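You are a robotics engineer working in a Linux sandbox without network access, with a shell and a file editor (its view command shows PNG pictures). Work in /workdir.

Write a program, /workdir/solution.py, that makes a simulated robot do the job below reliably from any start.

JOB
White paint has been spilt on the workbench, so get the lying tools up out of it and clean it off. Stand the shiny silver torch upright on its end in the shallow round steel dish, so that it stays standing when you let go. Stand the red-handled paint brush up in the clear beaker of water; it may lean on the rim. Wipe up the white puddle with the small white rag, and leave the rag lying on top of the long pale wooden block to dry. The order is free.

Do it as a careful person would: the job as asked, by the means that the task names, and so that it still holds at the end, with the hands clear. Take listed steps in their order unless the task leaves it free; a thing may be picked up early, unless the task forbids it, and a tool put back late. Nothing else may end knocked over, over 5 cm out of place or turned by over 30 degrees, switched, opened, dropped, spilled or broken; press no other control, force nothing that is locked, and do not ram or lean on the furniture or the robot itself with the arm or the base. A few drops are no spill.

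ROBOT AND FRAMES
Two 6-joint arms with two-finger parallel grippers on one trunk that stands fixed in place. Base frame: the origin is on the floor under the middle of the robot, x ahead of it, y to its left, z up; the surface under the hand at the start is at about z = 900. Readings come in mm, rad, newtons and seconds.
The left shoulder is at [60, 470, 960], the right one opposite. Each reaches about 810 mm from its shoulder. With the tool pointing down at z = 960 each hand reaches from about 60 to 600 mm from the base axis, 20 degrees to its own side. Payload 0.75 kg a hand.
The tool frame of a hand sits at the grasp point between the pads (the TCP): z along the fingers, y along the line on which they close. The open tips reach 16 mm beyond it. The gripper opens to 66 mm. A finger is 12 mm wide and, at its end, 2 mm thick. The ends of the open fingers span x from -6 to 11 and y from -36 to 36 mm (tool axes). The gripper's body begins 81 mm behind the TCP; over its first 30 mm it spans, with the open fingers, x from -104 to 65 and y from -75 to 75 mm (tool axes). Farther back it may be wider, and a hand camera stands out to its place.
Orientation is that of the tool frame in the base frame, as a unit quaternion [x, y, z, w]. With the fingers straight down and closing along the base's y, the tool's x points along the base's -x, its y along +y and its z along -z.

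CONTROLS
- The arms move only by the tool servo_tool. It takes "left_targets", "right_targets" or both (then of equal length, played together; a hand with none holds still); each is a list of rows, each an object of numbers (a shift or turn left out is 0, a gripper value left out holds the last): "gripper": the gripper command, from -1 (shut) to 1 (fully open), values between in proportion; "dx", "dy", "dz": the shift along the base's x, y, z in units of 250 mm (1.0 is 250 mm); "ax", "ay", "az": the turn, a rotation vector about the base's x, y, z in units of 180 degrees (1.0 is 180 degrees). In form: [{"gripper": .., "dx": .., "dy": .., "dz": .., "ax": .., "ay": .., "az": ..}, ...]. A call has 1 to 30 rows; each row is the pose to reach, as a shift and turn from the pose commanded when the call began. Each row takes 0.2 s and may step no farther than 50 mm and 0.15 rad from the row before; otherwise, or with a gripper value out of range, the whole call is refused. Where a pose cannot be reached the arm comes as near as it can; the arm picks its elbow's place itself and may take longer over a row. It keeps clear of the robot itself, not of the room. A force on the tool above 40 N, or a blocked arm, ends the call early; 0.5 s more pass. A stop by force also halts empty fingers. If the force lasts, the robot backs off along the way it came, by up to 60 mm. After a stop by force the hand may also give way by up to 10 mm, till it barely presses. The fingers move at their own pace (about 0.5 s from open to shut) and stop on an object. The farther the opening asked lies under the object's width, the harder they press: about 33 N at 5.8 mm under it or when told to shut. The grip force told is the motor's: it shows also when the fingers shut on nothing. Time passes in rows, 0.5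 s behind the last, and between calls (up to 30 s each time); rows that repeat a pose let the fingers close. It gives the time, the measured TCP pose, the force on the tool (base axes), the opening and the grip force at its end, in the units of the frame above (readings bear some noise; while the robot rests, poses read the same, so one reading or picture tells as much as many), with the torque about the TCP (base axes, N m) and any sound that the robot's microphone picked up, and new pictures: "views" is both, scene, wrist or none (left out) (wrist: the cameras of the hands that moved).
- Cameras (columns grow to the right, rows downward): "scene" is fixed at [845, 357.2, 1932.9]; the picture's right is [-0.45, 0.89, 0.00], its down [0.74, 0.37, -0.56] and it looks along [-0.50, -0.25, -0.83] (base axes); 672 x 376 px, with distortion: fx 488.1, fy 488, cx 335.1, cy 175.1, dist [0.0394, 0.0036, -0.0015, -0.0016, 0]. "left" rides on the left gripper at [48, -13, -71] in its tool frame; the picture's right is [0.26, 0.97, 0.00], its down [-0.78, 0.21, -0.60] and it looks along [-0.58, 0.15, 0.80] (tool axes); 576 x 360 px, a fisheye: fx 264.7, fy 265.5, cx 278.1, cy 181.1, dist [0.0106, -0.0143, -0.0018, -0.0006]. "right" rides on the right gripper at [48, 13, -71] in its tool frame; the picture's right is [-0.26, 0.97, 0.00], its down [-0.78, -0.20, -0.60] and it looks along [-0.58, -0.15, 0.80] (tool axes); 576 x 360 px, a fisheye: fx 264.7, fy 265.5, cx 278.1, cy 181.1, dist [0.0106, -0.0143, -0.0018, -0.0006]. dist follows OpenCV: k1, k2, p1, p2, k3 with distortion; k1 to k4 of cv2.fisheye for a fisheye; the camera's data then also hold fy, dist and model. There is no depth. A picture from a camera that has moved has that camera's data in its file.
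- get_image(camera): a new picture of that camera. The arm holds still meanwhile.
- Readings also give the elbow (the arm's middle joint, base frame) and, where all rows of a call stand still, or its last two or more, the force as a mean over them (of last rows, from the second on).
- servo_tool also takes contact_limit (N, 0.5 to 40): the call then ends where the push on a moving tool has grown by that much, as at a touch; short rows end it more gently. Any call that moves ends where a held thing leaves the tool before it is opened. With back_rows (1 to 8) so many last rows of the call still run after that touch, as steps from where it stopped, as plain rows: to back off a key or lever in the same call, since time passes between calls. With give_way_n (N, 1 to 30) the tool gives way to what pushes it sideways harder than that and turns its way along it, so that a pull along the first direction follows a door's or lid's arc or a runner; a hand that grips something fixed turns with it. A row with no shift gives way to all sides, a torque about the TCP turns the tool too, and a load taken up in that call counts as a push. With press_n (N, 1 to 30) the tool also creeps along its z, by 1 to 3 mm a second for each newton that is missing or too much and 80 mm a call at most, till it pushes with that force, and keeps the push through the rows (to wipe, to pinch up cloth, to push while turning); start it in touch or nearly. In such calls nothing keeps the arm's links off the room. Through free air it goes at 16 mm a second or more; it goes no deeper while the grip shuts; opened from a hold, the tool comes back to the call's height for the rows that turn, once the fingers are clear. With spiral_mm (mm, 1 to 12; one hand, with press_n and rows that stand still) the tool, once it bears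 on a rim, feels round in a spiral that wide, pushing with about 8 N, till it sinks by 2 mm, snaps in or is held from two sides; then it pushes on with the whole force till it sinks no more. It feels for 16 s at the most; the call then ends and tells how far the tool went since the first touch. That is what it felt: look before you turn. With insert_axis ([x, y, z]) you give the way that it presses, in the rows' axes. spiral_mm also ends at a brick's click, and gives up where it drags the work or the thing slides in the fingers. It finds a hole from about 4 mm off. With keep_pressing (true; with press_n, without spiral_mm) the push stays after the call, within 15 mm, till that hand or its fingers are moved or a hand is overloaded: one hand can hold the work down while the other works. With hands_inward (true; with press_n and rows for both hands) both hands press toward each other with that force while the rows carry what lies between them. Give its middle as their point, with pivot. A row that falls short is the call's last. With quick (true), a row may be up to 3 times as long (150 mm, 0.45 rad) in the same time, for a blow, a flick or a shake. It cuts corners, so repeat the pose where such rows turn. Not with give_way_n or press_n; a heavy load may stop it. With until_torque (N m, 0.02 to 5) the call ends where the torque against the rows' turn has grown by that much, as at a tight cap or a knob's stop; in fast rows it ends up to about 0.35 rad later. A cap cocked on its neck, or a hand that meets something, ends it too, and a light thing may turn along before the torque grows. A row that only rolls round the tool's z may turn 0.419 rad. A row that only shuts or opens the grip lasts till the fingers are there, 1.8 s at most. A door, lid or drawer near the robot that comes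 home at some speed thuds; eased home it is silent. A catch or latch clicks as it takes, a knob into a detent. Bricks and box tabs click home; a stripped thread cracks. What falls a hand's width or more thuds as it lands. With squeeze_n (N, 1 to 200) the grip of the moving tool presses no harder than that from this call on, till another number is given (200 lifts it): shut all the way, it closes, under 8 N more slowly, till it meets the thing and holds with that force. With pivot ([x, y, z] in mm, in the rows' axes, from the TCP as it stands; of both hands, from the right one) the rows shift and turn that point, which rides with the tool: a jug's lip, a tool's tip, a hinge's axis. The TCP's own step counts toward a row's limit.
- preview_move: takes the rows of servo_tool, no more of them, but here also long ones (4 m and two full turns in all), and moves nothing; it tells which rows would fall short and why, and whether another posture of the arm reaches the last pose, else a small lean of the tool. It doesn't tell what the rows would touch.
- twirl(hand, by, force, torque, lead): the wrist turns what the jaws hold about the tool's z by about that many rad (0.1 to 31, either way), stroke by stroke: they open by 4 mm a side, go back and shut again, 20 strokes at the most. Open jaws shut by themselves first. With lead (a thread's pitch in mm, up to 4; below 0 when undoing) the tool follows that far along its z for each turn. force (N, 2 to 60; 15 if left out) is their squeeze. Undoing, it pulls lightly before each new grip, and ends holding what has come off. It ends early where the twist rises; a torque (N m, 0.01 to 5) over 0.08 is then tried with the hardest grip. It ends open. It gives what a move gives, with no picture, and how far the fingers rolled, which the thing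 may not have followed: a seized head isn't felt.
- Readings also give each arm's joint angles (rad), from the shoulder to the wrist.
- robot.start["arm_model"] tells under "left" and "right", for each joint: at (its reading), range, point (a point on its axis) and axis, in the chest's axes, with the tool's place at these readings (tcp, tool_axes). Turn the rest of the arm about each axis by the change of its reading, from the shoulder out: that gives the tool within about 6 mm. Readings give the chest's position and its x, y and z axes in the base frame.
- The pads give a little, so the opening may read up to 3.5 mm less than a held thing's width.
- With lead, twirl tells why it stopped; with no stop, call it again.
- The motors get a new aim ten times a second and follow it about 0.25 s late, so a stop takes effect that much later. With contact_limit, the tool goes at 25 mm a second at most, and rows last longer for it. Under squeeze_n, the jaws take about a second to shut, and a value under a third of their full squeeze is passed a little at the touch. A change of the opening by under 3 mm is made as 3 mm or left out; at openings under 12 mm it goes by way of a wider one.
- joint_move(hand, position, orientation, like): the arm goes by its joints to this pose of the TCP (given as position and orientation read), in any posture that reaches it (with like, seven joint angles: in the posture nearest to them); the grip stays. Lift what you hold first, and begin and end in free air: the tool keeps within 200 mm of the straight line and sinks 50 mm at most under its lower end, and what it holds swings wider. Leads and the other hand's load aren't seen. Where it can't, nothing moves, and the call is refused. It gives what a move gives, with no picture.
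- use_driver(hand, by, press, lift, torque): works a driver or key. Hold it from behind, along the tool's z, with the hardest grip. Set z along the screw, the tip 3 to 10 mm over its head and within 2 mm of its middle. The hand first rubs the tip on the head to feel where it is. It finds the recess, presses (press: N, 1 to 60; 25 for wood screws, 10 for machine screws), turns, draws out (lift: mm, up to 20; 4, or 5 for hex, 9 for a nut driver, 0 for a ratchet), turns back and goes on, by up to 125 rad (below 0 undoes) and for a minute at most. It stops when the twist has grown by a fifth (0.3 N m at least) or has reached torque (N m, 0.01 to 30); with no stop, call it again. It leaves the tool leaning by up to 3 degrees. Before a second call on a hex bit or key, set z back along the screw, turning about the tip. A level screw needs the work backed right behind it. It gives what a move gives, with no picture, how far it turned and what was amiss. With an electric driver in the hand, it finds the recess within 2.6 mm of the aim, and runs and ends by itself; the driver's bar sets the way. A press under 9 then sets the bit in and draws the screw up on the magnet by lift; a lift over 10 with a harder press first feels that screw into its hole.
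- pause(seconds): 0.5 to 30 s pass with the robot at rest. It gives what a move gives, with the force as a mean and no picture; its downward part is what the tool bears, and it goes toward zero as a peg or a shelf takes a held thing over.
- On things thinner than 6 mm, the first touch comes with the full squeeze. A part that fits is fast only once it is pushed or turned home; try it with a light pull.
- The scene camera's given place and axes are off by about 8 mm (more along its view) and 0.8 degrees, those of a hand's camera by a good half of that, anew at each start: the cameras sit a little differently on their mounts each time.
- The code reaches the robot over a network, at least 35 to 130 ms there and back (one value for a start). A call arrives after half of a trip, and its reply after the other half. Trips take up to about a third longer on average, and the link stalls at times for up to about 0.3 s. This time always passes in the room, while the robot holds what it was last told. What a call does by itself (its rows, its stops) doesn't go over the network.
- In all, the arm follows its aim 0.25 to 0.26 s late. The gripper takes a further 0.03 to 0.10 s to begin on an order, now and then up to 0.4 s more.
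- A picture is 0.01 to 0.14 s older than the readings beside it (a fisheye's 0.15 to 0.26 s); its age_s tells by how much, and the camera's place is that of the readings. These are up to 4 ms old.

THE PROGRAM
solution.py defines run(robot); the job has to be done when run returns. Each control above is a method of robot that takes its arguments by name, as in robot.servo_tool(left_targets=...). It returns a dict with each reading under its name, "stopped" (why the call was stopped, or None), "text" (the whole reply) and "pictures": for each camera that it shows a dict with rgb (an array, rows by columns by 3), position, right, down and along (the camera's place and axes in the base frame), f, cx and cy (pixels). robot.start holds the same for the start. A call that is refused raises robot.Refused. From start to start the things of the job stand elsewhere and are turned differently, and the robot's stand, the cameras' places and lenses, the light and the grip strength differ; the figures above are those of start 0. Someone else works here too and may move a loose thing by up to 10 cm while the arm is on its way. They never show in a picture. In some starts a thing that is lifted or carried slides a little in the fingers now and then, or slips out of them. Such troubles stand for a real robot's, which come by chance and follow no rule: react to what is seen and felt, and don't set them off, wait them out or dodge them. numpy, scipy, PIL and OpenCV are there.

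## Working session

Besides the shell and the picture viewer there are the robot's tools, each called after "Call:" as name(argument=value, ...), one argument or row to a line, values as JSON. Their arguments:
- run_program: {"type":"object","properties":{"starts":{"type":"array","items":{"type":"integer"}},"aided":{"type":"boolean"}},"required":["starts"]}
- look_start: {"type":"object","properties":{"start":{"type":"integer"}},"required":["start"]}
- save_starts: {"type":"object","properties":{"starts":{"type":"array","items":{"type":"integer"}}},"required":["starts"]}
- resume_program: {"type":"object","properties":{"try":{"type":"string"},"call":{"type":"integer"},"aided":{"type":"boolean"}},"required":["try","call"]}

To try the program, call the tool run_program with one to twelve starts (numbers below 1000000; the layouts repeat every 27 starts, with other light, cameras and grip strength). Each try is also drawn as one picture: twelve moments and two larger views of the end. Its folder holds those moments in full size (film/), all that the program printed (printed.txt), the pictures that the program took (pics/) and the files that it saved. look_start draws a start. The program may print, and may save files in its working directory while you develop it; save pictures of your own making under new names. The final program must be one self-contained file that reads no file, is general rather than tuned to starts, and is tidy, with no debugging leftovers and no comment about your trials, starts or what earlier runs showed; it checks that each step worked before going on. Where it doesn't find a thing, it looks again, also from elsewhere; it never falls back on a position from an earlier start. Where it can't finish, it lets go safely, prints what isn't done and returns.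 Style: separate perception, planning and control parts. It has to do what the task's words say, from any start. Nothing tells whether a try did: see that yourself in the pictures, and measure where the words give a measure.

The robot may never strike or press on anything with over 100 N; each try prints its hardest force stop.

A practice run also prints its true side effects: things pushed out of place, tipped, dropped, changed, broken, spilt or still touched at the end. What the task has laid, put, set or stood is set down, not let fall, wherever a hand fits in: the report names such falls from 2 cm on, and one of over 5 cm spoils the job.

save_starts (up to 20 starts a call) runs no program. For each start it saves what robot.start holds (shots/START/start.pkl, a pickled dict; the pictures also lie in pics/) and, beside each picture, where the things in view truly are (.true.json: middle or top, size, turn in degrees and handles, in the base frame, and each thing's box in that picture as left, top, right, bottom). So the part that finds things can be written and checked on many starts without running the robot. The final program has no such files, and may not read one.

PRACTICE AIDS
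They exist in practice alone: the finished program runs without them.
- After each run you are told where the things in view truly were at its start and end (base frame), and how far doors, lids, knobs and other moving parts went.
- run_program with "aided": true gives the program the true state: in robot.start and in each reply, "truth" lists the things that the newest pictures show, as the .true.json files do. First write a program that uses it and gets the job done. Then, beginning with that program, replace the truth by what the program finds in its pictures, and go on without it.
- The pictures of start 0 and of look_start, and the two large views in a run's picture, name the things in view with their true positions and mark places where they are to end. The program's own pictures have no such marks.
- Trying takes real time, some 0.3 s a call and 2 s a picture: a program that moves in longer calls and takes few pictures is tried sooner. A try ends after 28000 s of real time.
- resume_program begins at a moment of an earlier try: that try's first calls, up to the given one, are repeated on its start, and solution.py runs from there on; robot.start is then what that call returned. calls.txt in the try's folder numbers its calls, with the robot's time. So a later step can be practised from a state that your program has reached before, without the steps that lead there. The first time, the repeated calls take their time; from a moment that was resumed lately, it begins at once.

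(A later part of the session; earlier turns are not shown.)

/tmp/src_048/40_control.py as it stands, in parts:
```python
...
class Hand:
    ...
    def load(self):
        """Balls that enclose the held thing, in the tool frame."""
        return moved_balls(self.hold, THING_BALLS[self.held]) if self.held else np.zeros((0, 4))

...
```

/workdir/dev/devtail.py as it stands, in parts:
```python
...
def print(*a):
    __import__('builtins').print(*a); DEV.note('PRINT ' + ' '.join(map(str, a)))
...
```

View /workdir/view/m0.png

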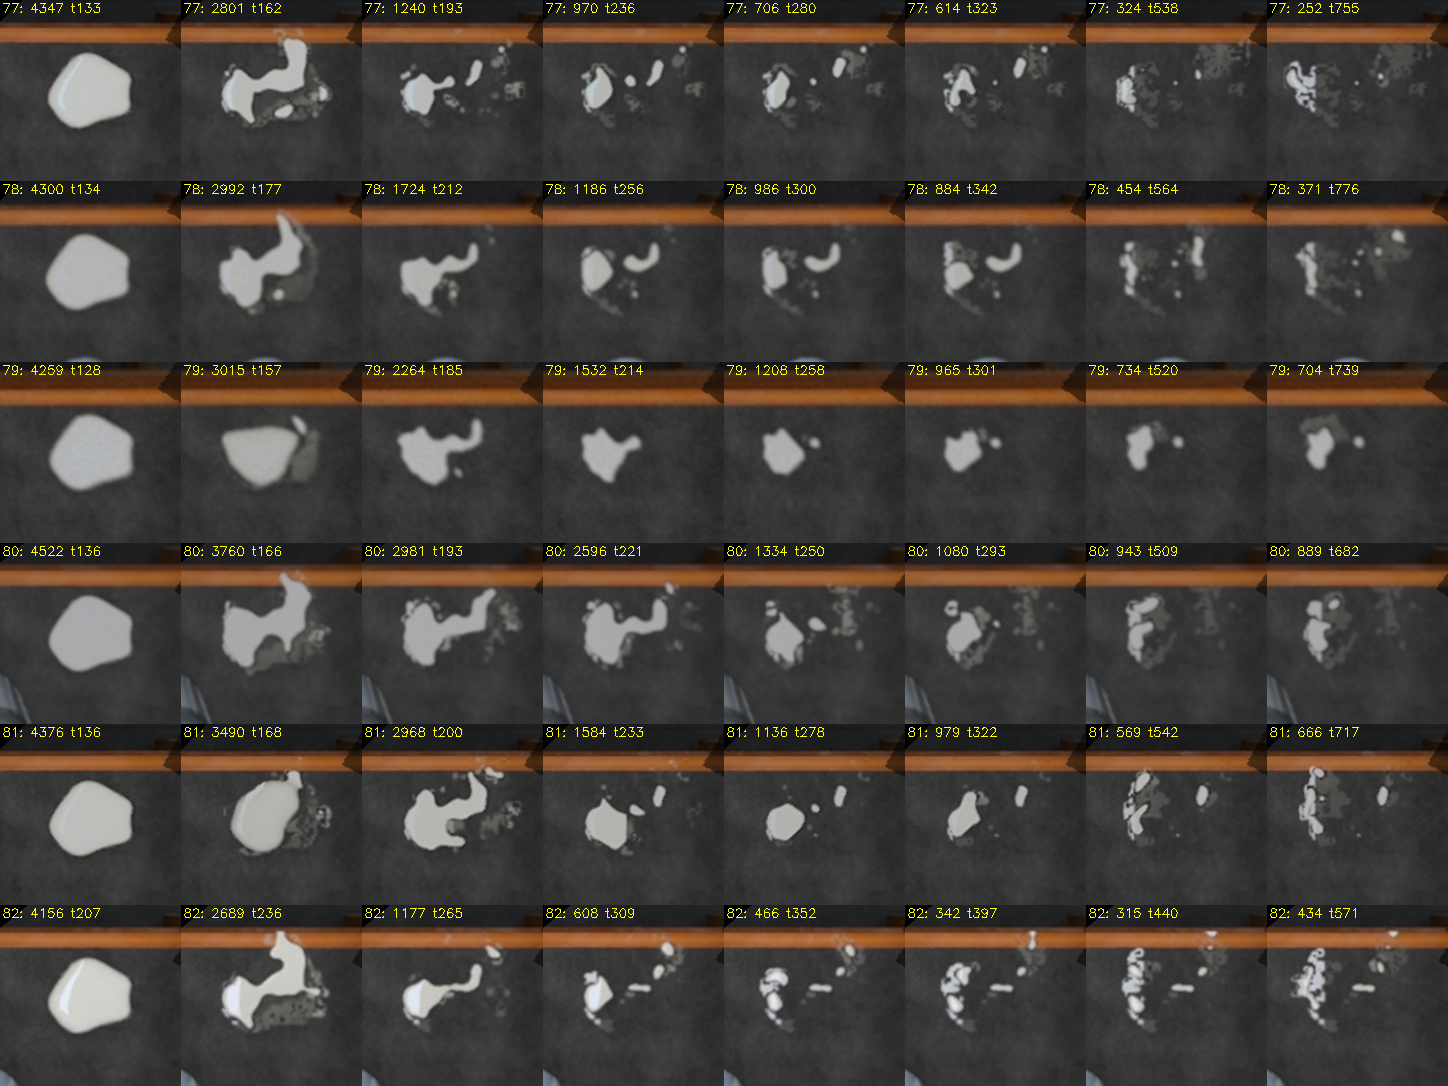

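```bash
cd /workdir; wc -l dev/src/*.py
```

```text
  255 dev/src/10_geometry.py
  253 dev/src/20_views.py
  231 dev/src/25_shapes.py
  266 dev/src/27_eyes.py
  327 dev/src/30_planning.py
  198 dev/src/40_control.py
  347 dev/src/50_job.py
 1877 total
```

```bash
cd /workdir; cat dev/src/50_job.py
```

```text
# ======================================================================================
# The job
# ======================================================================================

PARKED = {side: Pose(SHOULDERS[side] + (220, 0, 240), pointing(0, 0)) for side in SIDES}
SURVEY_POINTS = {"left": ((450, 400), (470, 130)), "right": ((450, -380), (450, -110))}
# Surveys take turns at these viewpoints: how much farther out they look, and from how far aside.
SURVEY_VARIANTS = ((0, 0.0), (70, 0.3), (-50, -0.3))
SQUEEZES = {"torch": 200, "brush": 200, "rag": 2}
TIPPING_SQUEEZE = 12  # lets a thing turn in the fingers
RAG_PINCH, RAG_RELEASE = 12.0, 42.0
WIPING_ROUNDS = 24
SPECK = 30.0  # so many square mm of paint count as none
TRIES_PER_CHORE = 9
# What it costs, on the planner's scale, to lay a thing down elsewhere and take it up again.
DETOUR_COST = 18.0


class Job:
    """Does the chores one by one. After a setback it lets go, surveys the bench and tries again."""

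    def __init__(self, robot):
        self.link = Link(robot)
        self.hands = {side: Hand(self.link, side) for side in SIDES}
        self.eyes = Eyes(self.link, self.hands)
        self.variants = itertools.cycle(SURVEY_VARIANTS)
        self.way_out = None  # where to lay the held thing if it has to be let go
        self.wiped, self.paint_left = False, []

    # --- Getting about ---

    def other(self, hand):
        return next(other for other in self.hands.values() if other is not hand)

    def planner(self, hand, without=None, keep_clear=()):
        balls = np.vstack([self.other(hand).balls(), *keep_clear])
        return Planner(hand.arm, hand.q, Obstacles(self.eyes.things, balls, (without, hand.held)))

    def go(self, hand, goal):
        """Takes the hand to a pose by a free way."""
        planner = self.planner(hand)
        joints = None if goal is None else planner.joints(goal)
        if joints is None:
            raise Setback(f"the {hand.side} arm cannot reach the place")
        load = hand.load
        if hand.held in ("torch", "brush"):
            load = np.vstack([load, load + (*SLIDE_ROOM * hand.hold.R[:, 0], 0)])
        hand.travel(planner.route(joints, load), gently=bool(hand.held))

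    def park(self, *hands):
        for hand in hands or self.hands.values():
            if hand.pose.distance_to(PARKED[hand.side]) > 30 or hand.pose.angle_to(PARKED[hand.side]) > 0.3:
                self.go(hand, PARKED[hand.side])

    def watch(self, hand, point, height=300.0, sidestep=0.0, keep_clear=()):
        """Takes the hand's camera to where it sees the point, if there is room."""
        lookout = self.planner(hand, keep_clear=keep_clear).lookout(on_bench(point), height, sidestep)
        if lookout is not None:
            self.go(hand, lookout)

    # --- Looking ---

    def survey(self):
        outward, sidestep = next(self.variants)
        self.park()
        scene, = self.eyes.look("scene")
        views = []
        for side, hand in self.hands.items():
            for x, y in SURVEY_POINTS[side]:
                self.watch(hand, (x + outward, y), sidestep=sidestep * JOINT_SIGNS[side][0])
                views += self.eyes.look(side)
            self.park(hand)
        if not self.eyes.take_stock(scene, views):
            raise Setback("the pictures of the bench do not fit together")

    def place_of(self, name):
        if name not in self.eyes.things:
            raise Setback(f"the {name} was not found")
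        return self.eyes.things[name]

    def follow(self, name, *cameras):
        if not self.eyes.follow(name, self.eyes.look(*cameras)):
            raise Setback(f"the {name} is no longer in sight")

    # --- Handling ---

    def best_plan(self, name, thing, sequels):
        """The cost, the grasp, the sequel and the hand of the best way to take a thing from a pose and go on."""
        plans = [(*plan_grasp(self.planner(hand, name), name, thing, sequels), hand) for hand in self.hands.values()]
        return min(plans, key=cost_of)

    def make_handy(self, name, goal, sequels):
        """If a thing lies so that no hand can well take it to its goal, lays it down where one can."""
        thing = self.place_of(name)
        direct_cost = self.best_plan(name, thing, sequels)[0]
        if direct_cost < DETOUR_COST:
            return
        others = Obstacles(self.eyes.things, self.hands["left"].balls(), (name,))
        places = [(self.best_plan(name, pose, sequels)[0], pose) for pose in places_near(name, thing, others)
                  if self.eyes.has_room(name, pose)]
        moves = partial(moving_options, places)
        if places and self.best_plan(name, thing, moves)[0] + DETOUR_COST < direct_cost:
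            hand = self.fetch(name, goal, moves)
            placing = cheapest(moves(self.planner(hand), hand.hold)) or self.way_out
            self.lay_down(hand, placing)
            self.let_go(hand)
            self.eyes.things[name] = placing.thing
            self.park()

    def fetch(self, name, goal, sequels):
        """Picks a thing up with the hand that can best go on with it, while the other one watches the goal."""
        first_cost, grasp, sequel, hand = self.best_plan(name, self.place_of(name), sequels)
        if math.isinf(first_cost):
            raise Setback(f"no hand can take the {name} to its place")
        needed = [hand.arm.balls(hand.arm.joints(pose)) + (0, 0, 0, 45) for pose in [grasp.tool, *sequel.poses]]
        self.watch(self.other(hand), goal.p, 260, keep_clear=needed)
        for _ in range(3):
            if self.pick(hand, name, grasp):
                return hand
            self.watch(hand, grasp.thing.p, 240)
            self.follow(name, hand.side, "scene")
            cost, grasp, _ = plan_grasp(self.planner(hand, name), name, self.place_of(name), sequels)
            if cost > first_cost + DETOUR_COST:
                break
        raise Setback(f"the {name} has moved")

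    def pick(self, hand, name, grasp):
        """Grips a lying thing and lifts it. Returns False if, on the way, it is not seen where it was."""
        self.go(hand, grasp.look)
        if not self.eyes.confirm(name, self.eyes.look(hand.side)):
            return False
        hand.settle(grasp.following(self.place_of(name)).near)
        if not self.eyes.confirm_close(name, *self.eyes.look(hand.side)):
            return False
        grasp = grasp.following(self.place_of(name))
        hand.touch_down(grasp.tool, keep=3 if name == "rag" else 0)
        # The jaws will centre the thing between them, but a miss in the other directions stays.
        miss = hand.pose.inverse().apply(grasp.tool.p) * (1, 0, 1)
        self.eyes.note_gripped(name)
        if name == "rag":
            hand.grip(RAG_PINCH)
        hand.grip(squeeze=SQUEEZES[name])
        if not hand.grips(name):
            raise Setback(f"the fingers missed the {name}")
        self.way_out = Placing(grasp.tool @ grasp.hold, grasp.hold, 70.0)
        hand.note_hold(name, grasp.hold if name == "rag" else grasp.hold.shifted(miss))
        hand.slide(hand.pose.shifted(12 * UP), step=4)
        hand.slide(grasp.tool.shifted(70 * UP))
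        self.check_grip(hand)
        hand.settle(grasp.tool.shifted(LIFTS[name] * UP), within=15)
        return True

    def check_grip(self, hand, views=None):
        if not hand.grips(hand.held):
            raise Setback(f"the {hand.held} is no longer in the fingers")
        if hand.held != "rag" and not self.eyes.check_hold(hand, views or self.eyes.look(hand.side)):
            raise Setback(f"the {hand.held} does not sit well in the fingers")

    def hover(self, hand, options):
        """Brings the held thing over its goal, till a fresh look finds both where they are thought to be."""
        goal, watchers, stepped_aside = GOALS[hand.held], (self.other(hand).side, "scene"), False
        for looks in range(7):
            placing = cheapest(options(self.place_of(goal), self.planner(hand), hand.hold))
            if placing is None:
                raise Setback(f"the {goal} is out of reach")
            distance, angle = hand.pose.distance_to(placing.hover), hand.pose.angle_to(placing.hover)
            if not looks or distance > 60 or angle > 0.4:
                self.go(hand, placing.hover)
            hand.settle(placing.hover)
            if looks and distance < 12 and angle < 0.1:
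                return placing
            views = self.eyes.look(hand.side, *watchers)
            self.check_grip(hand, views)
            if not self.eyes.follow(goal, views[1:]) and not stepped_aside:
                self.go(hand, self.planner(hand).aside(hand.pose))
                self.follow(goal, hand.side, *watchers)
                stepped_aside = True
        raise Setback(f"the {hand.held} does not come to rest over the {goal}")

    def lower(self, hand, placing):
        """Lowers the held torch or brush into its vessel, checking on the way how it sits in the fingers."""
        for height in np.arange(placing.rise - 30, 10, -50):
            hand.slide(placing.seat.shifted(height * UP), step=8)
            self.check_grip(hand)
            placing = replace(placing, hold=hand.hold)
        if hand.held == "brush":
            hand.settle(placing.seat.shifted(14 * UP), within=2)
            hand.slide(placing.seat, step=3)
        elif not hand.touch_down(placing.seat, range(-5, 32, 4)):
            raise Setback("the torch does not touch the floor of the dish")

    def verify(self, hand, name):
        """Checks from near by, and if need be from above, that the thing is in its place."""
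        if not self.eyes.check_placed(name, self.eyes.look(hand.side)):
            hand.slide(hand.pose.shifted(80 * UP), step=20)
            self.watch(hand, self.place_of(GOALS[name]).p, 330)
            if not self.eyes.check_placed(name, self.eyes.look(hand.side, self.other(hand).side, "scene")):
                raise Setback(f"the {name} did not stay in its place")

    def lay_down(self, hand, placing):
        """Lays the held thing flat on the bench and opens the fingers. It may have swung and hang in them."""
        seat, overhang = placing.seat, (length(hand.load[:, :3]) + hand.load[:, 3]).max()
        if length((hand.pose.p - seat.p)[:2]) > 25 or hand.pose.angle_to(seat) > 0.2:
            self.go(hand, above_seat(self.planner(hand), placing, overhang))
        if not hand.touch_down(seat, range(15 - max(round(hand.pose.p[2] - seat.p[2]), 15), 22, 4)):
            raise Setback(f"the {hand.held} does not reach the bench")
        height = hand.pose.p[2] - seat.p[2]
        if height > 25:
            way = tipping_way(placing, overhang, height)
            hand.slide(hand.pose.shifted(10 * UP), way[0].shifted(10 * UP), way[0], step=5)
            hand.grip(squeeze=TIPPING_SQUEEZE)
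            hand.slide(*way[1:], step=5)
            hand.touch_down(seat)
        hand.release()

    def let_go(self, hand):
        """Lays down what the hand still holds, and backs the open fingers out."""
        for _ in range(3):
            if not hand.laden or self.attempt(self.lay_down, hand, self.way_out):
                break
        hand.release()
        if hand.pose.p[2] < BENCH + BRUSH_LENGTH:
            hand.slide(backed_out(hand.pose))

    # --- The chores ---

    def stand(self, name):
        """Stands the torch in the dish or the brush in the beaker."""
        options, goal = partial(standing_options, name), self.place_of(GOALS[name])
        self.make_handy(name, goal, partial(options, goal))
        hand = self.fetch(name, goal, partial(options, goal))
        placing = self.hover(hand, options)
        try:
            self.lower(hand, placing)
        except Setback:
            if hand.laden:
                hand.slide(placing.hover, step=8)
            raise
        hand.release()
        self.eyes.things[name] = placing.thing
        hand.slide(backed_out(hand.pose))
        self.verify(hand, name)

    def wipe(self, hand):
        """Wipes the puddle, then dabs at the rest for as long as the rag takes more: a wet rag would smear it."""
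        puddle, cameras = self.place_of("puddle"), (self.other(hand).side, "scene")
        least, dabbed = math.inf, []  # the least paint seen, and the places dabbed at since
        for count in range(WIPING_ROUNDS):
            wiping = cheapest(wiping_options(puddle, self.planner(hand), hand.hold))
            if wiping is None:
                raise Setback("the puddle is out of reach")
            self.go(hand, wiping.aside)
            self.check_grip(hand)
            paint = Paint(self.eyes.look(*cameras), puddle.p)
            if not paint.in_sight:
                raise Setback("the puddle is hidden")
            if paint.area < 1000 and not self.paint_left:
                self.eyes.things.pop("puddle")
                raise Setback("there is no puddle where one was thought to be")
            self.paint_left.append(paint.area)
            if paint.area < least - 25:
                least, dabbed = paint.area, []
            if paint.area < SPECK or len(dabbed) == 3:
                break
            if paint.area > 0.45 * self.paint_left[0] and count < 6:
                for poses in wiping.strokes(count):
                    self.stroke(hand, poses)
            else:
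                dabbed.append(paint.heart(avoid=dabbed))
                self.stroke(hand, [wiping.dab(dabbed[-1], count)])
        self.wiped = True

    def stroke(self, hand, poses):
        """Draws the rag through the poses, or lets it soak if there is only one."""
        self.go(hand, poses[0].shifted(40 * UP))
        if not hand.touch_down(poses[0], keep=1):
            raise Setback("the rag does not reach the bench")
        if len(poses) == 1:
            self.link.rest(30)
        else:
            hand.rub(*[pose.shifted((hand.pose.p[2] - poses[0].p[2] - 1) * UP) for pose in poses], step=2.4)
        hand.slide(hand.pose.shifted(45 * UP))

    def clean(self):
        """Wipes the puddle up and lays the rag on the block."""
        block = self.place_of("block")
        if self.wiped:
            hand = self.fetch("rag", block, partial(laying_options, block))
        else:
            puddle = self.place_of("puddle")
            hand = self.fetch("rag", puddle, partial(wiping_options, puddle))
            self.wipe(hand)
        placing = self.hover(hand, laying_options)
        if not hand.touch_down(placing.seat):
            raise Setback("the rag does not reach the block")
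        hand.slide(hand.pose.shifted(2 * UP), step=2)
        hand.release(RAG_RELEASE)
        hand.slide(hand.pose.shifted(25 * UP), in_view_of(hand.pose))
        hand.release()
        self.verify(hand, "rag")

    def open_chores(self):
        """The chores that are still to be done, each under the words for what is amiss."""
        chores = {}
        if "torch" not in self.eyes.placed:
            chores["the torch does not stand in the dish"] = partial(self.stand, "torch")
        if not self.wiped:
            chores["the puddle is not wiped up, and the rag not laid on the block"] = self.clean
        elif "rag" not in self.eyes.placed:
            chores["the rag does not lie on the block"] = self.clean
        if "brush" not in self.eyes.placed:
            chores["the brush does not stand in the beaker"] = partial(self.stand, "brush")
        return chores

    def attempt(self, step, *arguments):
        """Tells whether a step went through. A fit that breaks down on a poor picture counts as a setback, too."""
        try:
            step(*arguments)
        except (Setback, ValueError, cv2.error) as setback:
            print(f"Setback: {setback}.")
            return False
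        return True

    def do(self):
        tries = collections.Counter()
        while True:
            for hand in self.hands.values():
                self.attempt(self.let_go, hand)
            self.attempt(self.survey)
            chores = {lack: chore for lack, chore in self.open_chores().items() if tries[lack] < TRIES_PER_CHORE}
            if not chores:
                break
            for lack in sorted(chores, key=lambda lack: tries[lack] // 3):
                tries[lack] += 1
                if not (self.attempt(chores[lack]) and self.attempt(self.park)):
                    break
        for lack in self.open_chores():
            print(f"Not done: {lack}.")
        if self.wiped and self.paint_left[-1] >= SPECK:
            share = self.paint_left[-1] / self.paint_left[0]
            print(f"The rag took no more paint: {share:.0%} of the puddle's area is left.")


def run(robot):
    Job(robot).do()
```

```bash
cd /workdir; ls runs | tail -8; ls runs/051_start77; cat runs/051_start77/printed.txt | tail -5; cat dev/paintend.py; cat dev/sum.py; python - <<'E'
import json,glob
f=sorted(glob.glob('shots/0/pics/*scene*.true.json'))[0]
d=json.load(open(f))
print(json.dumps(d)[:2500])
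E
```

```text
050_start12
050_start7
051_start77
051_start78
051_start79
051_start80
051_start81
051_start82
calls.txt
film
film.png
log.pkl
notes.txt
pics
printed.txt
solution.py
The rag took no more paint: 6% of the puddle's area is left.
exec(open('/workdir/dev/lib.py').read())
# paintend.py NNN : first, some middle and last paint look of each run, seen by the watching hand
ims=[]; N=8
for run in [r for a in sys.argv[1:] for r in sorted(glob.glob('/workdir/runs/%s*'%a),key=lambda r:int(r.split('start')[1]))]:
    S=shots(run); ks=[k for k,s in enumerate(S) if 'paint ' in s.notes]
    if not ks: continue
    pick=(ks[:6]+[ks[len(ks)*2//3],ks[-1]])
    for k in (pick+[ks[-1]]*N)[:N]:
        s=S[k]; o=S[k-1]; c=np.array(s.ex['things']['puddle'][0]); v=mkview(o); g=Grid.around(c,90,1.0)
        im=bgr(v.sample([v.colour*50*(0.5+0.5*v.free[...,None])],g.at_height(BENCH))[0]); cv2.putText(im,run.split('start')[1]+': '+' '.join(s.notes[s.notes.index('paint'):].split()[1:2])+' t%d'%s.t,(2,12),0,.42,(0,255,255)); ims.append(im)
save(ims,N)
import sys,re,glob
for run in [r for a in sys.argv[1:] for r in sorted(glob.glob('/workdir/runs/%s*'%a),key=lambda r:int(r.split('start')[1]))]:
    if not __import__('os').path.exists(run+'/notes.txt'): print('==',run,'NO NOTES'); continue
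    L=open(run+'/notes.txt').read().split('\n'); print('==',run.split('/')[-1],L[-2])
    m={}
    for l in L:
        g=re.match(r'\d+ t\d+ (rest|held|stand) (\w+) .*?m(-?\d\.\d\d)',l)
        if g: m.setdefault(g[1][0]+g[2],[]).append(g[3][-2:] if g[3][0]!='-' else '00')
    print('  ',' '.join('%s:%s'%(k,','.join(v)) for k,v in m.items()))
    print('   plan',' '.join(''.join(l.split()[3:5])+l.split()[5][4:] for l in L if ' plan ' in l),'| paint',','.join(l.split()[3] for l in L if ' paint ' in l))
    for l in L:
        if 'PRINT' in l or 'STOP' in l or 'SOUND' in l or 'touch False' in l: print('  ',l.replace('stopped in ','')[:105])
{"time_s": 0.0, "things": [{"name": "torch", "centre": [336.0, 98.0, 922.0], "size": [167.0, 44.0, 44.0], "yaw": -74.0, "tilt": 0, "foot_top_z": [900.0, 944.0], "handles": [[329.0, 120.0, 918.0]], "box": [298, 200, 370, 229]}, {"name": "steel parts dish", "centre": [525.0, 92.0, 921.0], "size": [150.0, 146.0, 42.0], "yaw": -100.0, "tilt": 0, "foot_top_z": [900.0, 942.0], "box": [256, 247, 327, 313]}, {"name": "paint brush", "centre": [343.0, -238.0, 908.0], "size": [220.0, 51.0, 17.0], "yaw": 171.0, "tilt": 0, "foot_top_z": [900.0, 917.0], "handles": [[407.0, -248.0, 908.0]], "box": [181, 134, 252, 200]}, {"name": "water beaker", "centre": [453.0, -102.0, 960.0], "size": [96.0, 94.0, 120.0], "yaw": 68.0, "tilt": 0, "foot_top_z": [900.0, 1020.0], "box": [206, 180, 255, 240]}, {"name": "white rag", "centre": [495.0, 241.0, 903.0], "corners": [[547.0, 223.0, 903.0], [475.0, 287.0, 903.0], [442.0, 257.0, 903.0], [514.0, 193.0, 903.0]], "top_z": 905.0, "own_corners": [[442.0, 257.0, 903.0], [514.0, 193.0, 903.0], [547.0, 223.0, 903.0], [475.0, 287.0, 903.0]], "lies_open": 1.0, "box": [336, 286, 384, 322]}, {"name": "maple offcut", "centre":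 [374.0, 509.0, 910.0], "size": [160.0, 60.0, 20.0], "yaw": -11.0, "tilt": 0, "foot_top_z": [900.0, 920.0], "box": [467, 272, 531, 351]}, {"name": "sanding block", "centre": [528.0, -539.0, 910.0], "size": [92.0, 38.0, 20.0], "yaw": -42.0, "tilt": 0, "foot_top_z": [900.0, 920.0], "box": [49, 162, 93, 188]}, {"name": "inner neck holder bar", "centre": [159.0, -807.0, 1020.0], "handles": [[147.0, -835.0, 1025.0]], "moves": "turns", "axis": [-0.91, 0.34, -0.23], "pivot": [171.0, -767.0, 1032.0], "now": -0.0, "shut_open": [0.0, 110.0]}, {"name": "guitar neck", "centre": [104.0, -771.0, 992.0], "size": [632.0, 77.0, 36.0], "yaw": -21.0, "tilt": 23, "foot_top_z": [891.0, 1093.0], "box": [-28, -9, 193, 59]}, {"name": "black meter plug", "centre": [597.0, -670.0, 967.0], "size": [59.0, 44.0, 21.0], "yaw": -86.0, "tilt": 0, "foot_top_z": [957.0, 977.0], "box": [-10, 150, -1, 171]}, {"name": "neck screw", "centre": [496.0, -748.0, 920.0], "size": [8.0, 8.0, 45.0], "yaw": -111.0, "tilt": 149, "foot_top_z": [898.0, 941.0], "box": [7, 130, 24, 136]}, {"name": "red meter plug", "centre": [606.0, -688.0, 967.0], "size": [67.0, 52.0, 21.0], "yaw": -86.0, "tilt": 0, "foot_top_z": [957.0, 977.0], "box": [-20, 148, -10, 173]}, {"name": "high E guitar string", "centre": [224.0, -824.0, 944.0], "corners": [[410.0, -1111.0, 957.0], [42.0, -665.0, 
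```

```bash
cd /workdir; cat dev/src/30_planning.py
```

```text
# ======================================================================================
# Planning
# ======================================================================================

# The torch or the brush may slide down through the fingers, so it is carried with this much more room under it.
SLIDE_ROOM = 45.0
# How far each thing is lifted straight up before it is carried off.
LIFTS = {"torch": 72.0, "brush": 140.0, "rag": 72.0}


class Obstacles:
    """What a hand has to keep clear of: the bench, the things on it and the other arm."""

    def __init__(self, things, other_arm, without=()):
        known = {name: pose for name, pose in things.items() if name not in without}
        self.balls = np.vstack([other_arm] + [moved_balls(pose, THING_BALLS[name])
                                              for name, pose in known.items()
                                              if name in ("torch", "brush", "block")])
        self.vessels = [(known[name].p[:2], *size) for name, size in VESSELS.items() if name in known]

    def clearance(self, balls, bench=True):
        """The least distance from the balls to any obstacle."""
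        centres, radii = balls[:, :3], balls[:, 3]
        least = (length(centres[:, None] - self.balls[:, :3]) - self.balls[:, 3]).min(axis=1)
        for middle, radius, height in self.vessels:
            beside, above = length(centres[:, :2] - middle) - radius, centres[:, 2] - BENCH - height
            least = np.minimum(least, np.hypot(np.maximum(beside, 0), np.maximum(above, 0)))
        if bench:
            least = np.minimum(least, centres[:, 2] - BENCH)
        return float((least - radii).min())


def shortfall(value, wanted, scale):
    """A cost that is zero from `wanted` up, and 1 at `scale` below it."""
    return (max(wanted - value, 0.0) / scale) ** 2


class Planner:
    """Chooses hand poses and ways for one arm. Poses are true poses; joint angles are readings."""

    def __init__(self, arm, q, obstacles):
        self.arm, self.side, self.q, self.obstacles = arm, arm.side, q, obstacles
        self.joints = arm.joints

    def outward(self, point):
        return bearing(point - SHOULDERS[self.side])

    def cost(self, tool):
        """How awkward a pose is: stretched, near a joint's end, near a singularity or an obstacle."""
        q = self.joints(tool)
        if q is None or q[2] < 0.55 or q[4] < 0.15:
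            return math.inf
        to_limit = min((q - JOINT_LOW).min(), (JOINT_HIGH - q).min())
        elbow, wrist, read = arm_shape(self.side, q)
        mount = read.apply(CAMERA_MOUNT_BALLS[:, :3])
        to_forearm = length(mount[:, None] - np.linspace(wrist, elbow, 16)).min()
        to_body = self.obstacles.clearance(self.arm.balls(q, fingers=False))
        to_fingers = self.obstacles.clearance(moved_balls(tool, FINGER_BALLS), bench=False)
        if to_limit < 0.05 or to_forearm < 55 or to_body < 2 or to_fingers < -8:
            return math.inf
        return (shortfall(q[2], 1.2, 0.25) + shortfall(q[4], 0.45, 0.15) + shortfall(to_limit, 0.2, 0.1)
                + shortfall(to_forearm, 75, 15) + shortfall(to_body, 30, 10) + shortfall(to_fingers, 12, 10))

    def series_cost(self, tools, from_here=False):
        """The cost of poses that the hand is to pass on straight lines, one after the other."""
        costs = [self.cost(tool) for tool in tools]
        if math.isinf(max(costs)):
            return math.inf
        joints = np.array([self.joints(tool) for tool in tools])
        if len(tools) > 1 and np.abs(np.diff(joints, axis=0)).max() > 1.5:
            return math.inf
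        return max(costs) + from_here * 0.3 * np.abs(joints[0] - self.q).max()

    def route(self, goal, load):
        """Joint angles along a free way to the joint angles `goal`, arched upward as far as needed.

        `load` holds the balls of what the hand carries, in the tool frame.
        """
        def clearance(q):
            return self.obstacles.clearance(np.vstack([self.arm.balls(q), moved_balls(self.arm.tool(q), load)]))

        shares = np.linspace(0, 1, 41)
        wanted = np.minimum(40, np.minimum(clearance(self.q) - 3 + 250 * shares,
                                           clearance(goal) - 3 + 250 * (1 - shares)))
        arch = np.outer(np.sin(math.pi * shares) ** 0.7, (0, -1, 0, 0, 0, 0))
        best, best_lack = None, math.inf
        for lift in (0, 0.1, 0.2, 0.3, 0.45, 0.6, 0.8):
            way = self.q + np.outer(shares, goal - self.q) + lift * arch
            lack = max(want - clearance(q) for want, q in zip(wanted, way))
            if lack < best_lack - 1:
                best, best_lack = way, lack
            if lack <= 0:
                break
        return best

    def lookout(self, point, height=300.0, sidestep=0.0):
        """A pose from which the hand's camera sees `point` clear of the fingers."""
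        options = []
        for tilt, rise, swerve in itertools.product((0.0, 0.2, 0.4, 0.6, 0.8), (0, 60, 120), (0, -0.3, 0.3)):
            yaw = self.outward(point) + sidestep + swerve
            back = (height + rise + 70) * math.tan(tilt + 0.26) - 70 * math.sin(tilt) - 48 * math.cos(tilt)
            tool = Pose((*(point - heading(yaw) * back)[:2], BENCH + height + rise), pointing(yaw, tilt))
            near_base = shortfall(length((tool.p - SHOULDERS[self.side])[:2]), 230, 40)
            options.append((self.cost(tool) + near_base + tilt + rise / 60 + 3 * abs(swerve), tool))
        return cheapest(options)

    def aside(self, tool):
        """A pose near the given one in which the hand does not hide what lies under it."""
        tools = [tool.shifted(140 * heading(self.outward(tool.p) + turn) + 70 * UP) for turn in (math.pi, 2.0, -2.0)]
        return cheapest([(self.cost(tool), tool) for tool in tools])


def cost_of(option):
    return option[0]


def cheapest(options):
    """The choice of the (cost, choice) pair with the least cost; None if none is possible."""
    cost, choice = min(options, key=cost_of)
    return None if math.isinf(cost) else choice


def tip_depth(tool):
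    """How far the fingertips reach below the TCP."""
    corners = np.array([(x, y, 16) for x in (-6, 11) for y in (-35, 35)])
    return -(corners @ tool.R.T)[:, 2].min()


@dataclass
class Grasp:
    thing: Pose  # where the thing lies
    tool: Pose   # where the fingers shut
    hold: Pose   # the thing in the tool frame once it is gripped

    @property
    def look(self):
        return in_view_of(self.tool)

    @property
    def near(self):
        return self.tool @ Pose((5, 0, -45))

    def following(self, thing):
        """The same grasp of the thing at a new pose."""
        return Grasp(thing, thing @ self.thing.inverse() @ self.tool, self.hold)


@dataclass
class Placing:
    thing: Pose  # where the held thing is to be let go
    hold: Pose
    rise: float  # the height from which it is lowered

    @property
    def seat(self):
        return self.thing @ self.hold.inverse()

    @property
    def hover(self):
        return self.seat.shifted(self.rise * UP)

    @property
    def poses(self):
        return [self.hover, self.seat, backed_out(self.seat)]


def in_view_of(tool):
    """The pose from which the hand's camera sees all of what lay between the fingers."""
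    return tool @ Pose((30, 0, -95))


def backed_out(tool):
    """The pose at which open fingers are clear of what stood between them."""
    return tool.shifted(-70 * tool.R[:, 2] + 10 * UP)


def grasp_of(thing, along, tilt, skew, depth):
    """The grasp `along` the x of a lying thing, with the fingertips no more than `depth` under its axis.

    With a `skew` the jaws turn the thing as they shut.
    """
    point = thing.apply((along, 0, 0))
    tool = Pose(point, pointing(thing.yaw + skew, tilt + math.asin(thing.R[2, 0])))
    tool.p[2] += max(tip_depth(tool) - depth, -2)
    gripped = Pose(point, rot_z(skew) @ thing.R) @ Pose((-along, 0, 0))
    return Grasp(thing, tool, tool.inverse() @ gripped)


def grasp_options(name, thing):
    """Groups of (cost, grasp); the grasps of a group give nearly the same hold.

    The foot of a long thing lies on the side that the hand's camera looks to.
    """
    depth = RESTING[name].p[2] - BENCH
    if name == "torch":
        # Gripped far from its middle, the torch would swing in the fingers.
        styles = [(lever_cost + 3 * abs(tilt - 0.3), thing, along, tilt)
                  for lever_cost, along in ((0, 0), (3, -12), (12, -24)) for tilt in np.arange(-0.5, 0.65, 0.1)]
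    elif name == "brush":
        styles = [(abs(along + 58) / 8 + 3 * abs(tilt - 0.15), thing, along, tilt)
                  for along in (-58, -72, -30, 35) for tilt in np.arange(-0.35, 0.5, 0.1)]
    else:
        styles = [(abs(tilt - 0.4), thing @ Pose((0, 0, 0), rot_z(flip)), 0, tilt)
                  for flip in (0, math.pi) for tilt in np.arange(0.1, 0.95, 0.1)]
    return [[(cost + 10 * abs(skew), replace(grasp_of(pose, along, tilt, skew, depth), thing=thing))
             for skew in (0, -0.12, 0.12, -0.24, 0.24)] for cost, pose, along, tilt in styles]


def plan_grasp(planner, name, thing, sequels):
    """The cost, the best grasp of a lying thing, and the best of `sequels(planner, hold)` to follow it."""
    def way_cost(grasp):
        return planner.series_cost([grasp.look, grasp.tool, grasp.tool.shifted(LIFTS[name] * UP)], from_here=True)

    options = [min(((cost + way_cost(grasp), grasp) for cost, grasp in group), key=cost_of)
               for group in grasp_options(name, thing)]
    best = (math.inf, None, None)
    for cost, grasp in sorted(options, key=cost_of):
        if cost < best[0]:
            sequel_cost, sequel = min(sequels(planner, grasp.hold), key=cost_of)
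            best = min(best, (cost + sequel_cost, grasp, sequel), key=cost_of)
    return best


def above_seat(planner, placing, overhang):
    """A pose over the seat, if possible so high that the thing may hang down by its `overhang` beyond the grip."""
    poses = [placing.seat.shifted(height * UP) for height in np.linspace(overhang + 15, placing.rise, 4)]
    return next((pose for pose in poses if math.isfinite(planner.cost(pose))), placing.hover)


def tipping_way(placing, overhang, height):
    """Tool poses that tip a hanging thing back over its foot, which touches with the hand `height` over the seat."""
    ahead = heading(placing.thing.yaw) * min(height, height ** 2 / overhang)
    return [placing.seat.shifted(ahead * (1 - math.sin(angle)) + height * math.cos(angle) * UP)
            for angle in np.linspace(0, 1.4, 8)]


def places_near(name, thing, obstacles):
    """Poses, shifted and turned from the present one, in which a thing would lie clear of the obstacles."""
    shifts = [(0, 0, 0)] + [distance * heading(k * FULL_TURN / 8) for distance in (55, 110) for k in range(8)]
    poses = [Pose((0, 0, 0), rot_z(thing.yaw + turn)) @ RESTING[name] for turn in np.linspace(-1.5, 1.5, 7)]
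    poses = [pose.shifted(thing.p * (1, 1, 0) + shift) for pose in poses for shift in shifts]
    return [pose for pose in poses if obstacles.clearance(moved_balls(pose, THING_BALLS[name]), bench=False) > 25]


def moving_options(places, planner, hold):
    """Ways to lay a held thing down again at one of the (cost, pose) places."""
    placings = [(cost, Placing(pose, hold, 70.0)) for cost, pose in places]
    return [(cost + planner.series_cost(placing.poses, from_here=True), placing) for cost, placing in placings]


def standing_options(name, vessel, planner, hold):
    """Ways to stand the torch upright in its dish, or the brush in its beaker with a lean away from the hand."""
    # A stance: its cost, the lean, and how far short of the vessel's middle the foot is set.
    if name == "torch":
        floor, half_length, rise = DISH_FLOOR, TORCH_LENGTH / 2, DISH_HEIGHT + 15 + SLIDE_ROOM
        stances = ((0, 0.0, 0), (5, 0.0, 16), (15, 0.08, 16), (15, -0.08, 16))
    else:
        floor, half_length, rise = BEAKER_FLOOR + 8, BRUSH_LENGTH / 2, BEAKER_HEIGHT + SLIDE_ROOM
        stances = ((0, 0.2, 10), (15, 0.0, 0))
    options = []
    for (cost, lean, short), swerve in itertools.product(stances, np.radians(np.arange(-70, 71, 10))):
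        if not options or cost < min(map(cost_of, options)):
            yaw = planner.outward(vessel.p) + swerve
            axes = rot_z(yaw + math.pi) @ rot_y(math.pi / 2 - lean)
            foot = on_bench(vessel.p, floor) - short * heading(yaw)
            placing = Placing(Pose(foot - half_length * axes[:, 0], axes), hold, rise)
            options.append((cost + planner.series_cost(placing.poses, from_here=True), placing))
    return options


def flat_pose(hold, point, yaw, pitch=0.0):
    """The tool pose in which a held rag lies along `yaw`, with the fingertips on `point`."""
    tool = Pose(point, rot_z(yaw) @ hold.R.T @ rot_y(pitch))
    return tool.shifted(tip_depth(tool) * UP - tool.R[:, 2] * (16, 16, 0))


def laying_options(block, planner, hold):
    """Ways to lay a held rag along the middle of the block."""
    options = []
    for flip, skew, pitch in itertools.product((0, math.pi), (0, -0.15, 0.15), (0, -0.2, 0.2, -0.4, 0.4)):
        seat = flat_pose(hold, on_bench(block.p, BLOCK_HEIGHT), block.yaw + flip + skew, pitch)
        placing = Placing(seat @ hold, hold, 70.0)
        options.append((planner.series_cost(placing.poses, from_here=True) + 8 * abs(skew) + 4 * abs(pitch), placing))
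    return options


class Wiping:
    """The tool poses for wiping with a rag that lies along `yaw`.

    The rag is pinched at its middle, so it bears on the bench mostly with its two ends.
    The pinch raises the far end, so the hand pitches by DIP to dab with that one.
    The fingertips stay within REACH of the puddle's middle, as the bench may end just beyond.
    """

    REACH, END, DIP = 42.0, 28.0, 0.25

    def __init__(self, side, hold, puddle, yaw):
        self.hold, self.frame = hold, Pose(puddle, rot_z(yaw))
        # Clear of the view of the puddle, yet over the bench in case the rag falls.
        self.aside = self.at(0, 0).shifted((15, math.copysign(120, SHOULDERS[side][1]), 130))
        self.poses = [self.aside, self.at(self.REACH - self.END, 0, self.DIP),
                      *(self.at(*self.REACH * heading(quarter * math.pi / 2)[:2]) for quarter in range(4))]

    def at(self, along, across, dip=0.0):
        offset = np.array([along, across, 0]) / max(1, math.hypot(along, across) / self.REACH)
        return flat_pose(self.hold, self.frame.apply(offset), self.frame.yaw, dip)

    def strokes(self, count):
        """Two strokes that push the paint together, away from the bench's front edge; each time on another strip."""
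        along, meeting = (10, -12, 0)[count % 3], math.copysign(10, self.frame.R[0, 1])
        return [[self.at(along, start), self.at(along, meeting)] for start in (-self.REACH, self.REACH)]

    def dab(self, point, count):
        """The pose that rests an end of the rag on a point, each time with another part of it."""
        along, across, _ = self.frame.inverse().apply(point) + 6 * heading(2.4 * count)
        return self.at(along - self.END, across, self.DIP) if along > 0 else self.at(along + self.END, across)


def wiping_options(puddle, planner, hold):
    """Headings in which a held rag can be drawn to and fro across the puddle."""
    options = []
    for offset in np.radians(np.arange(-60, 61, 15)):
        wiping = Wiping(planner.side, hold, puddle.p, planner.outward(puddle.p) + offset)
        options.append((planner.series_cost(wiping.poses) + abs(offset), wiping))
    return options
```

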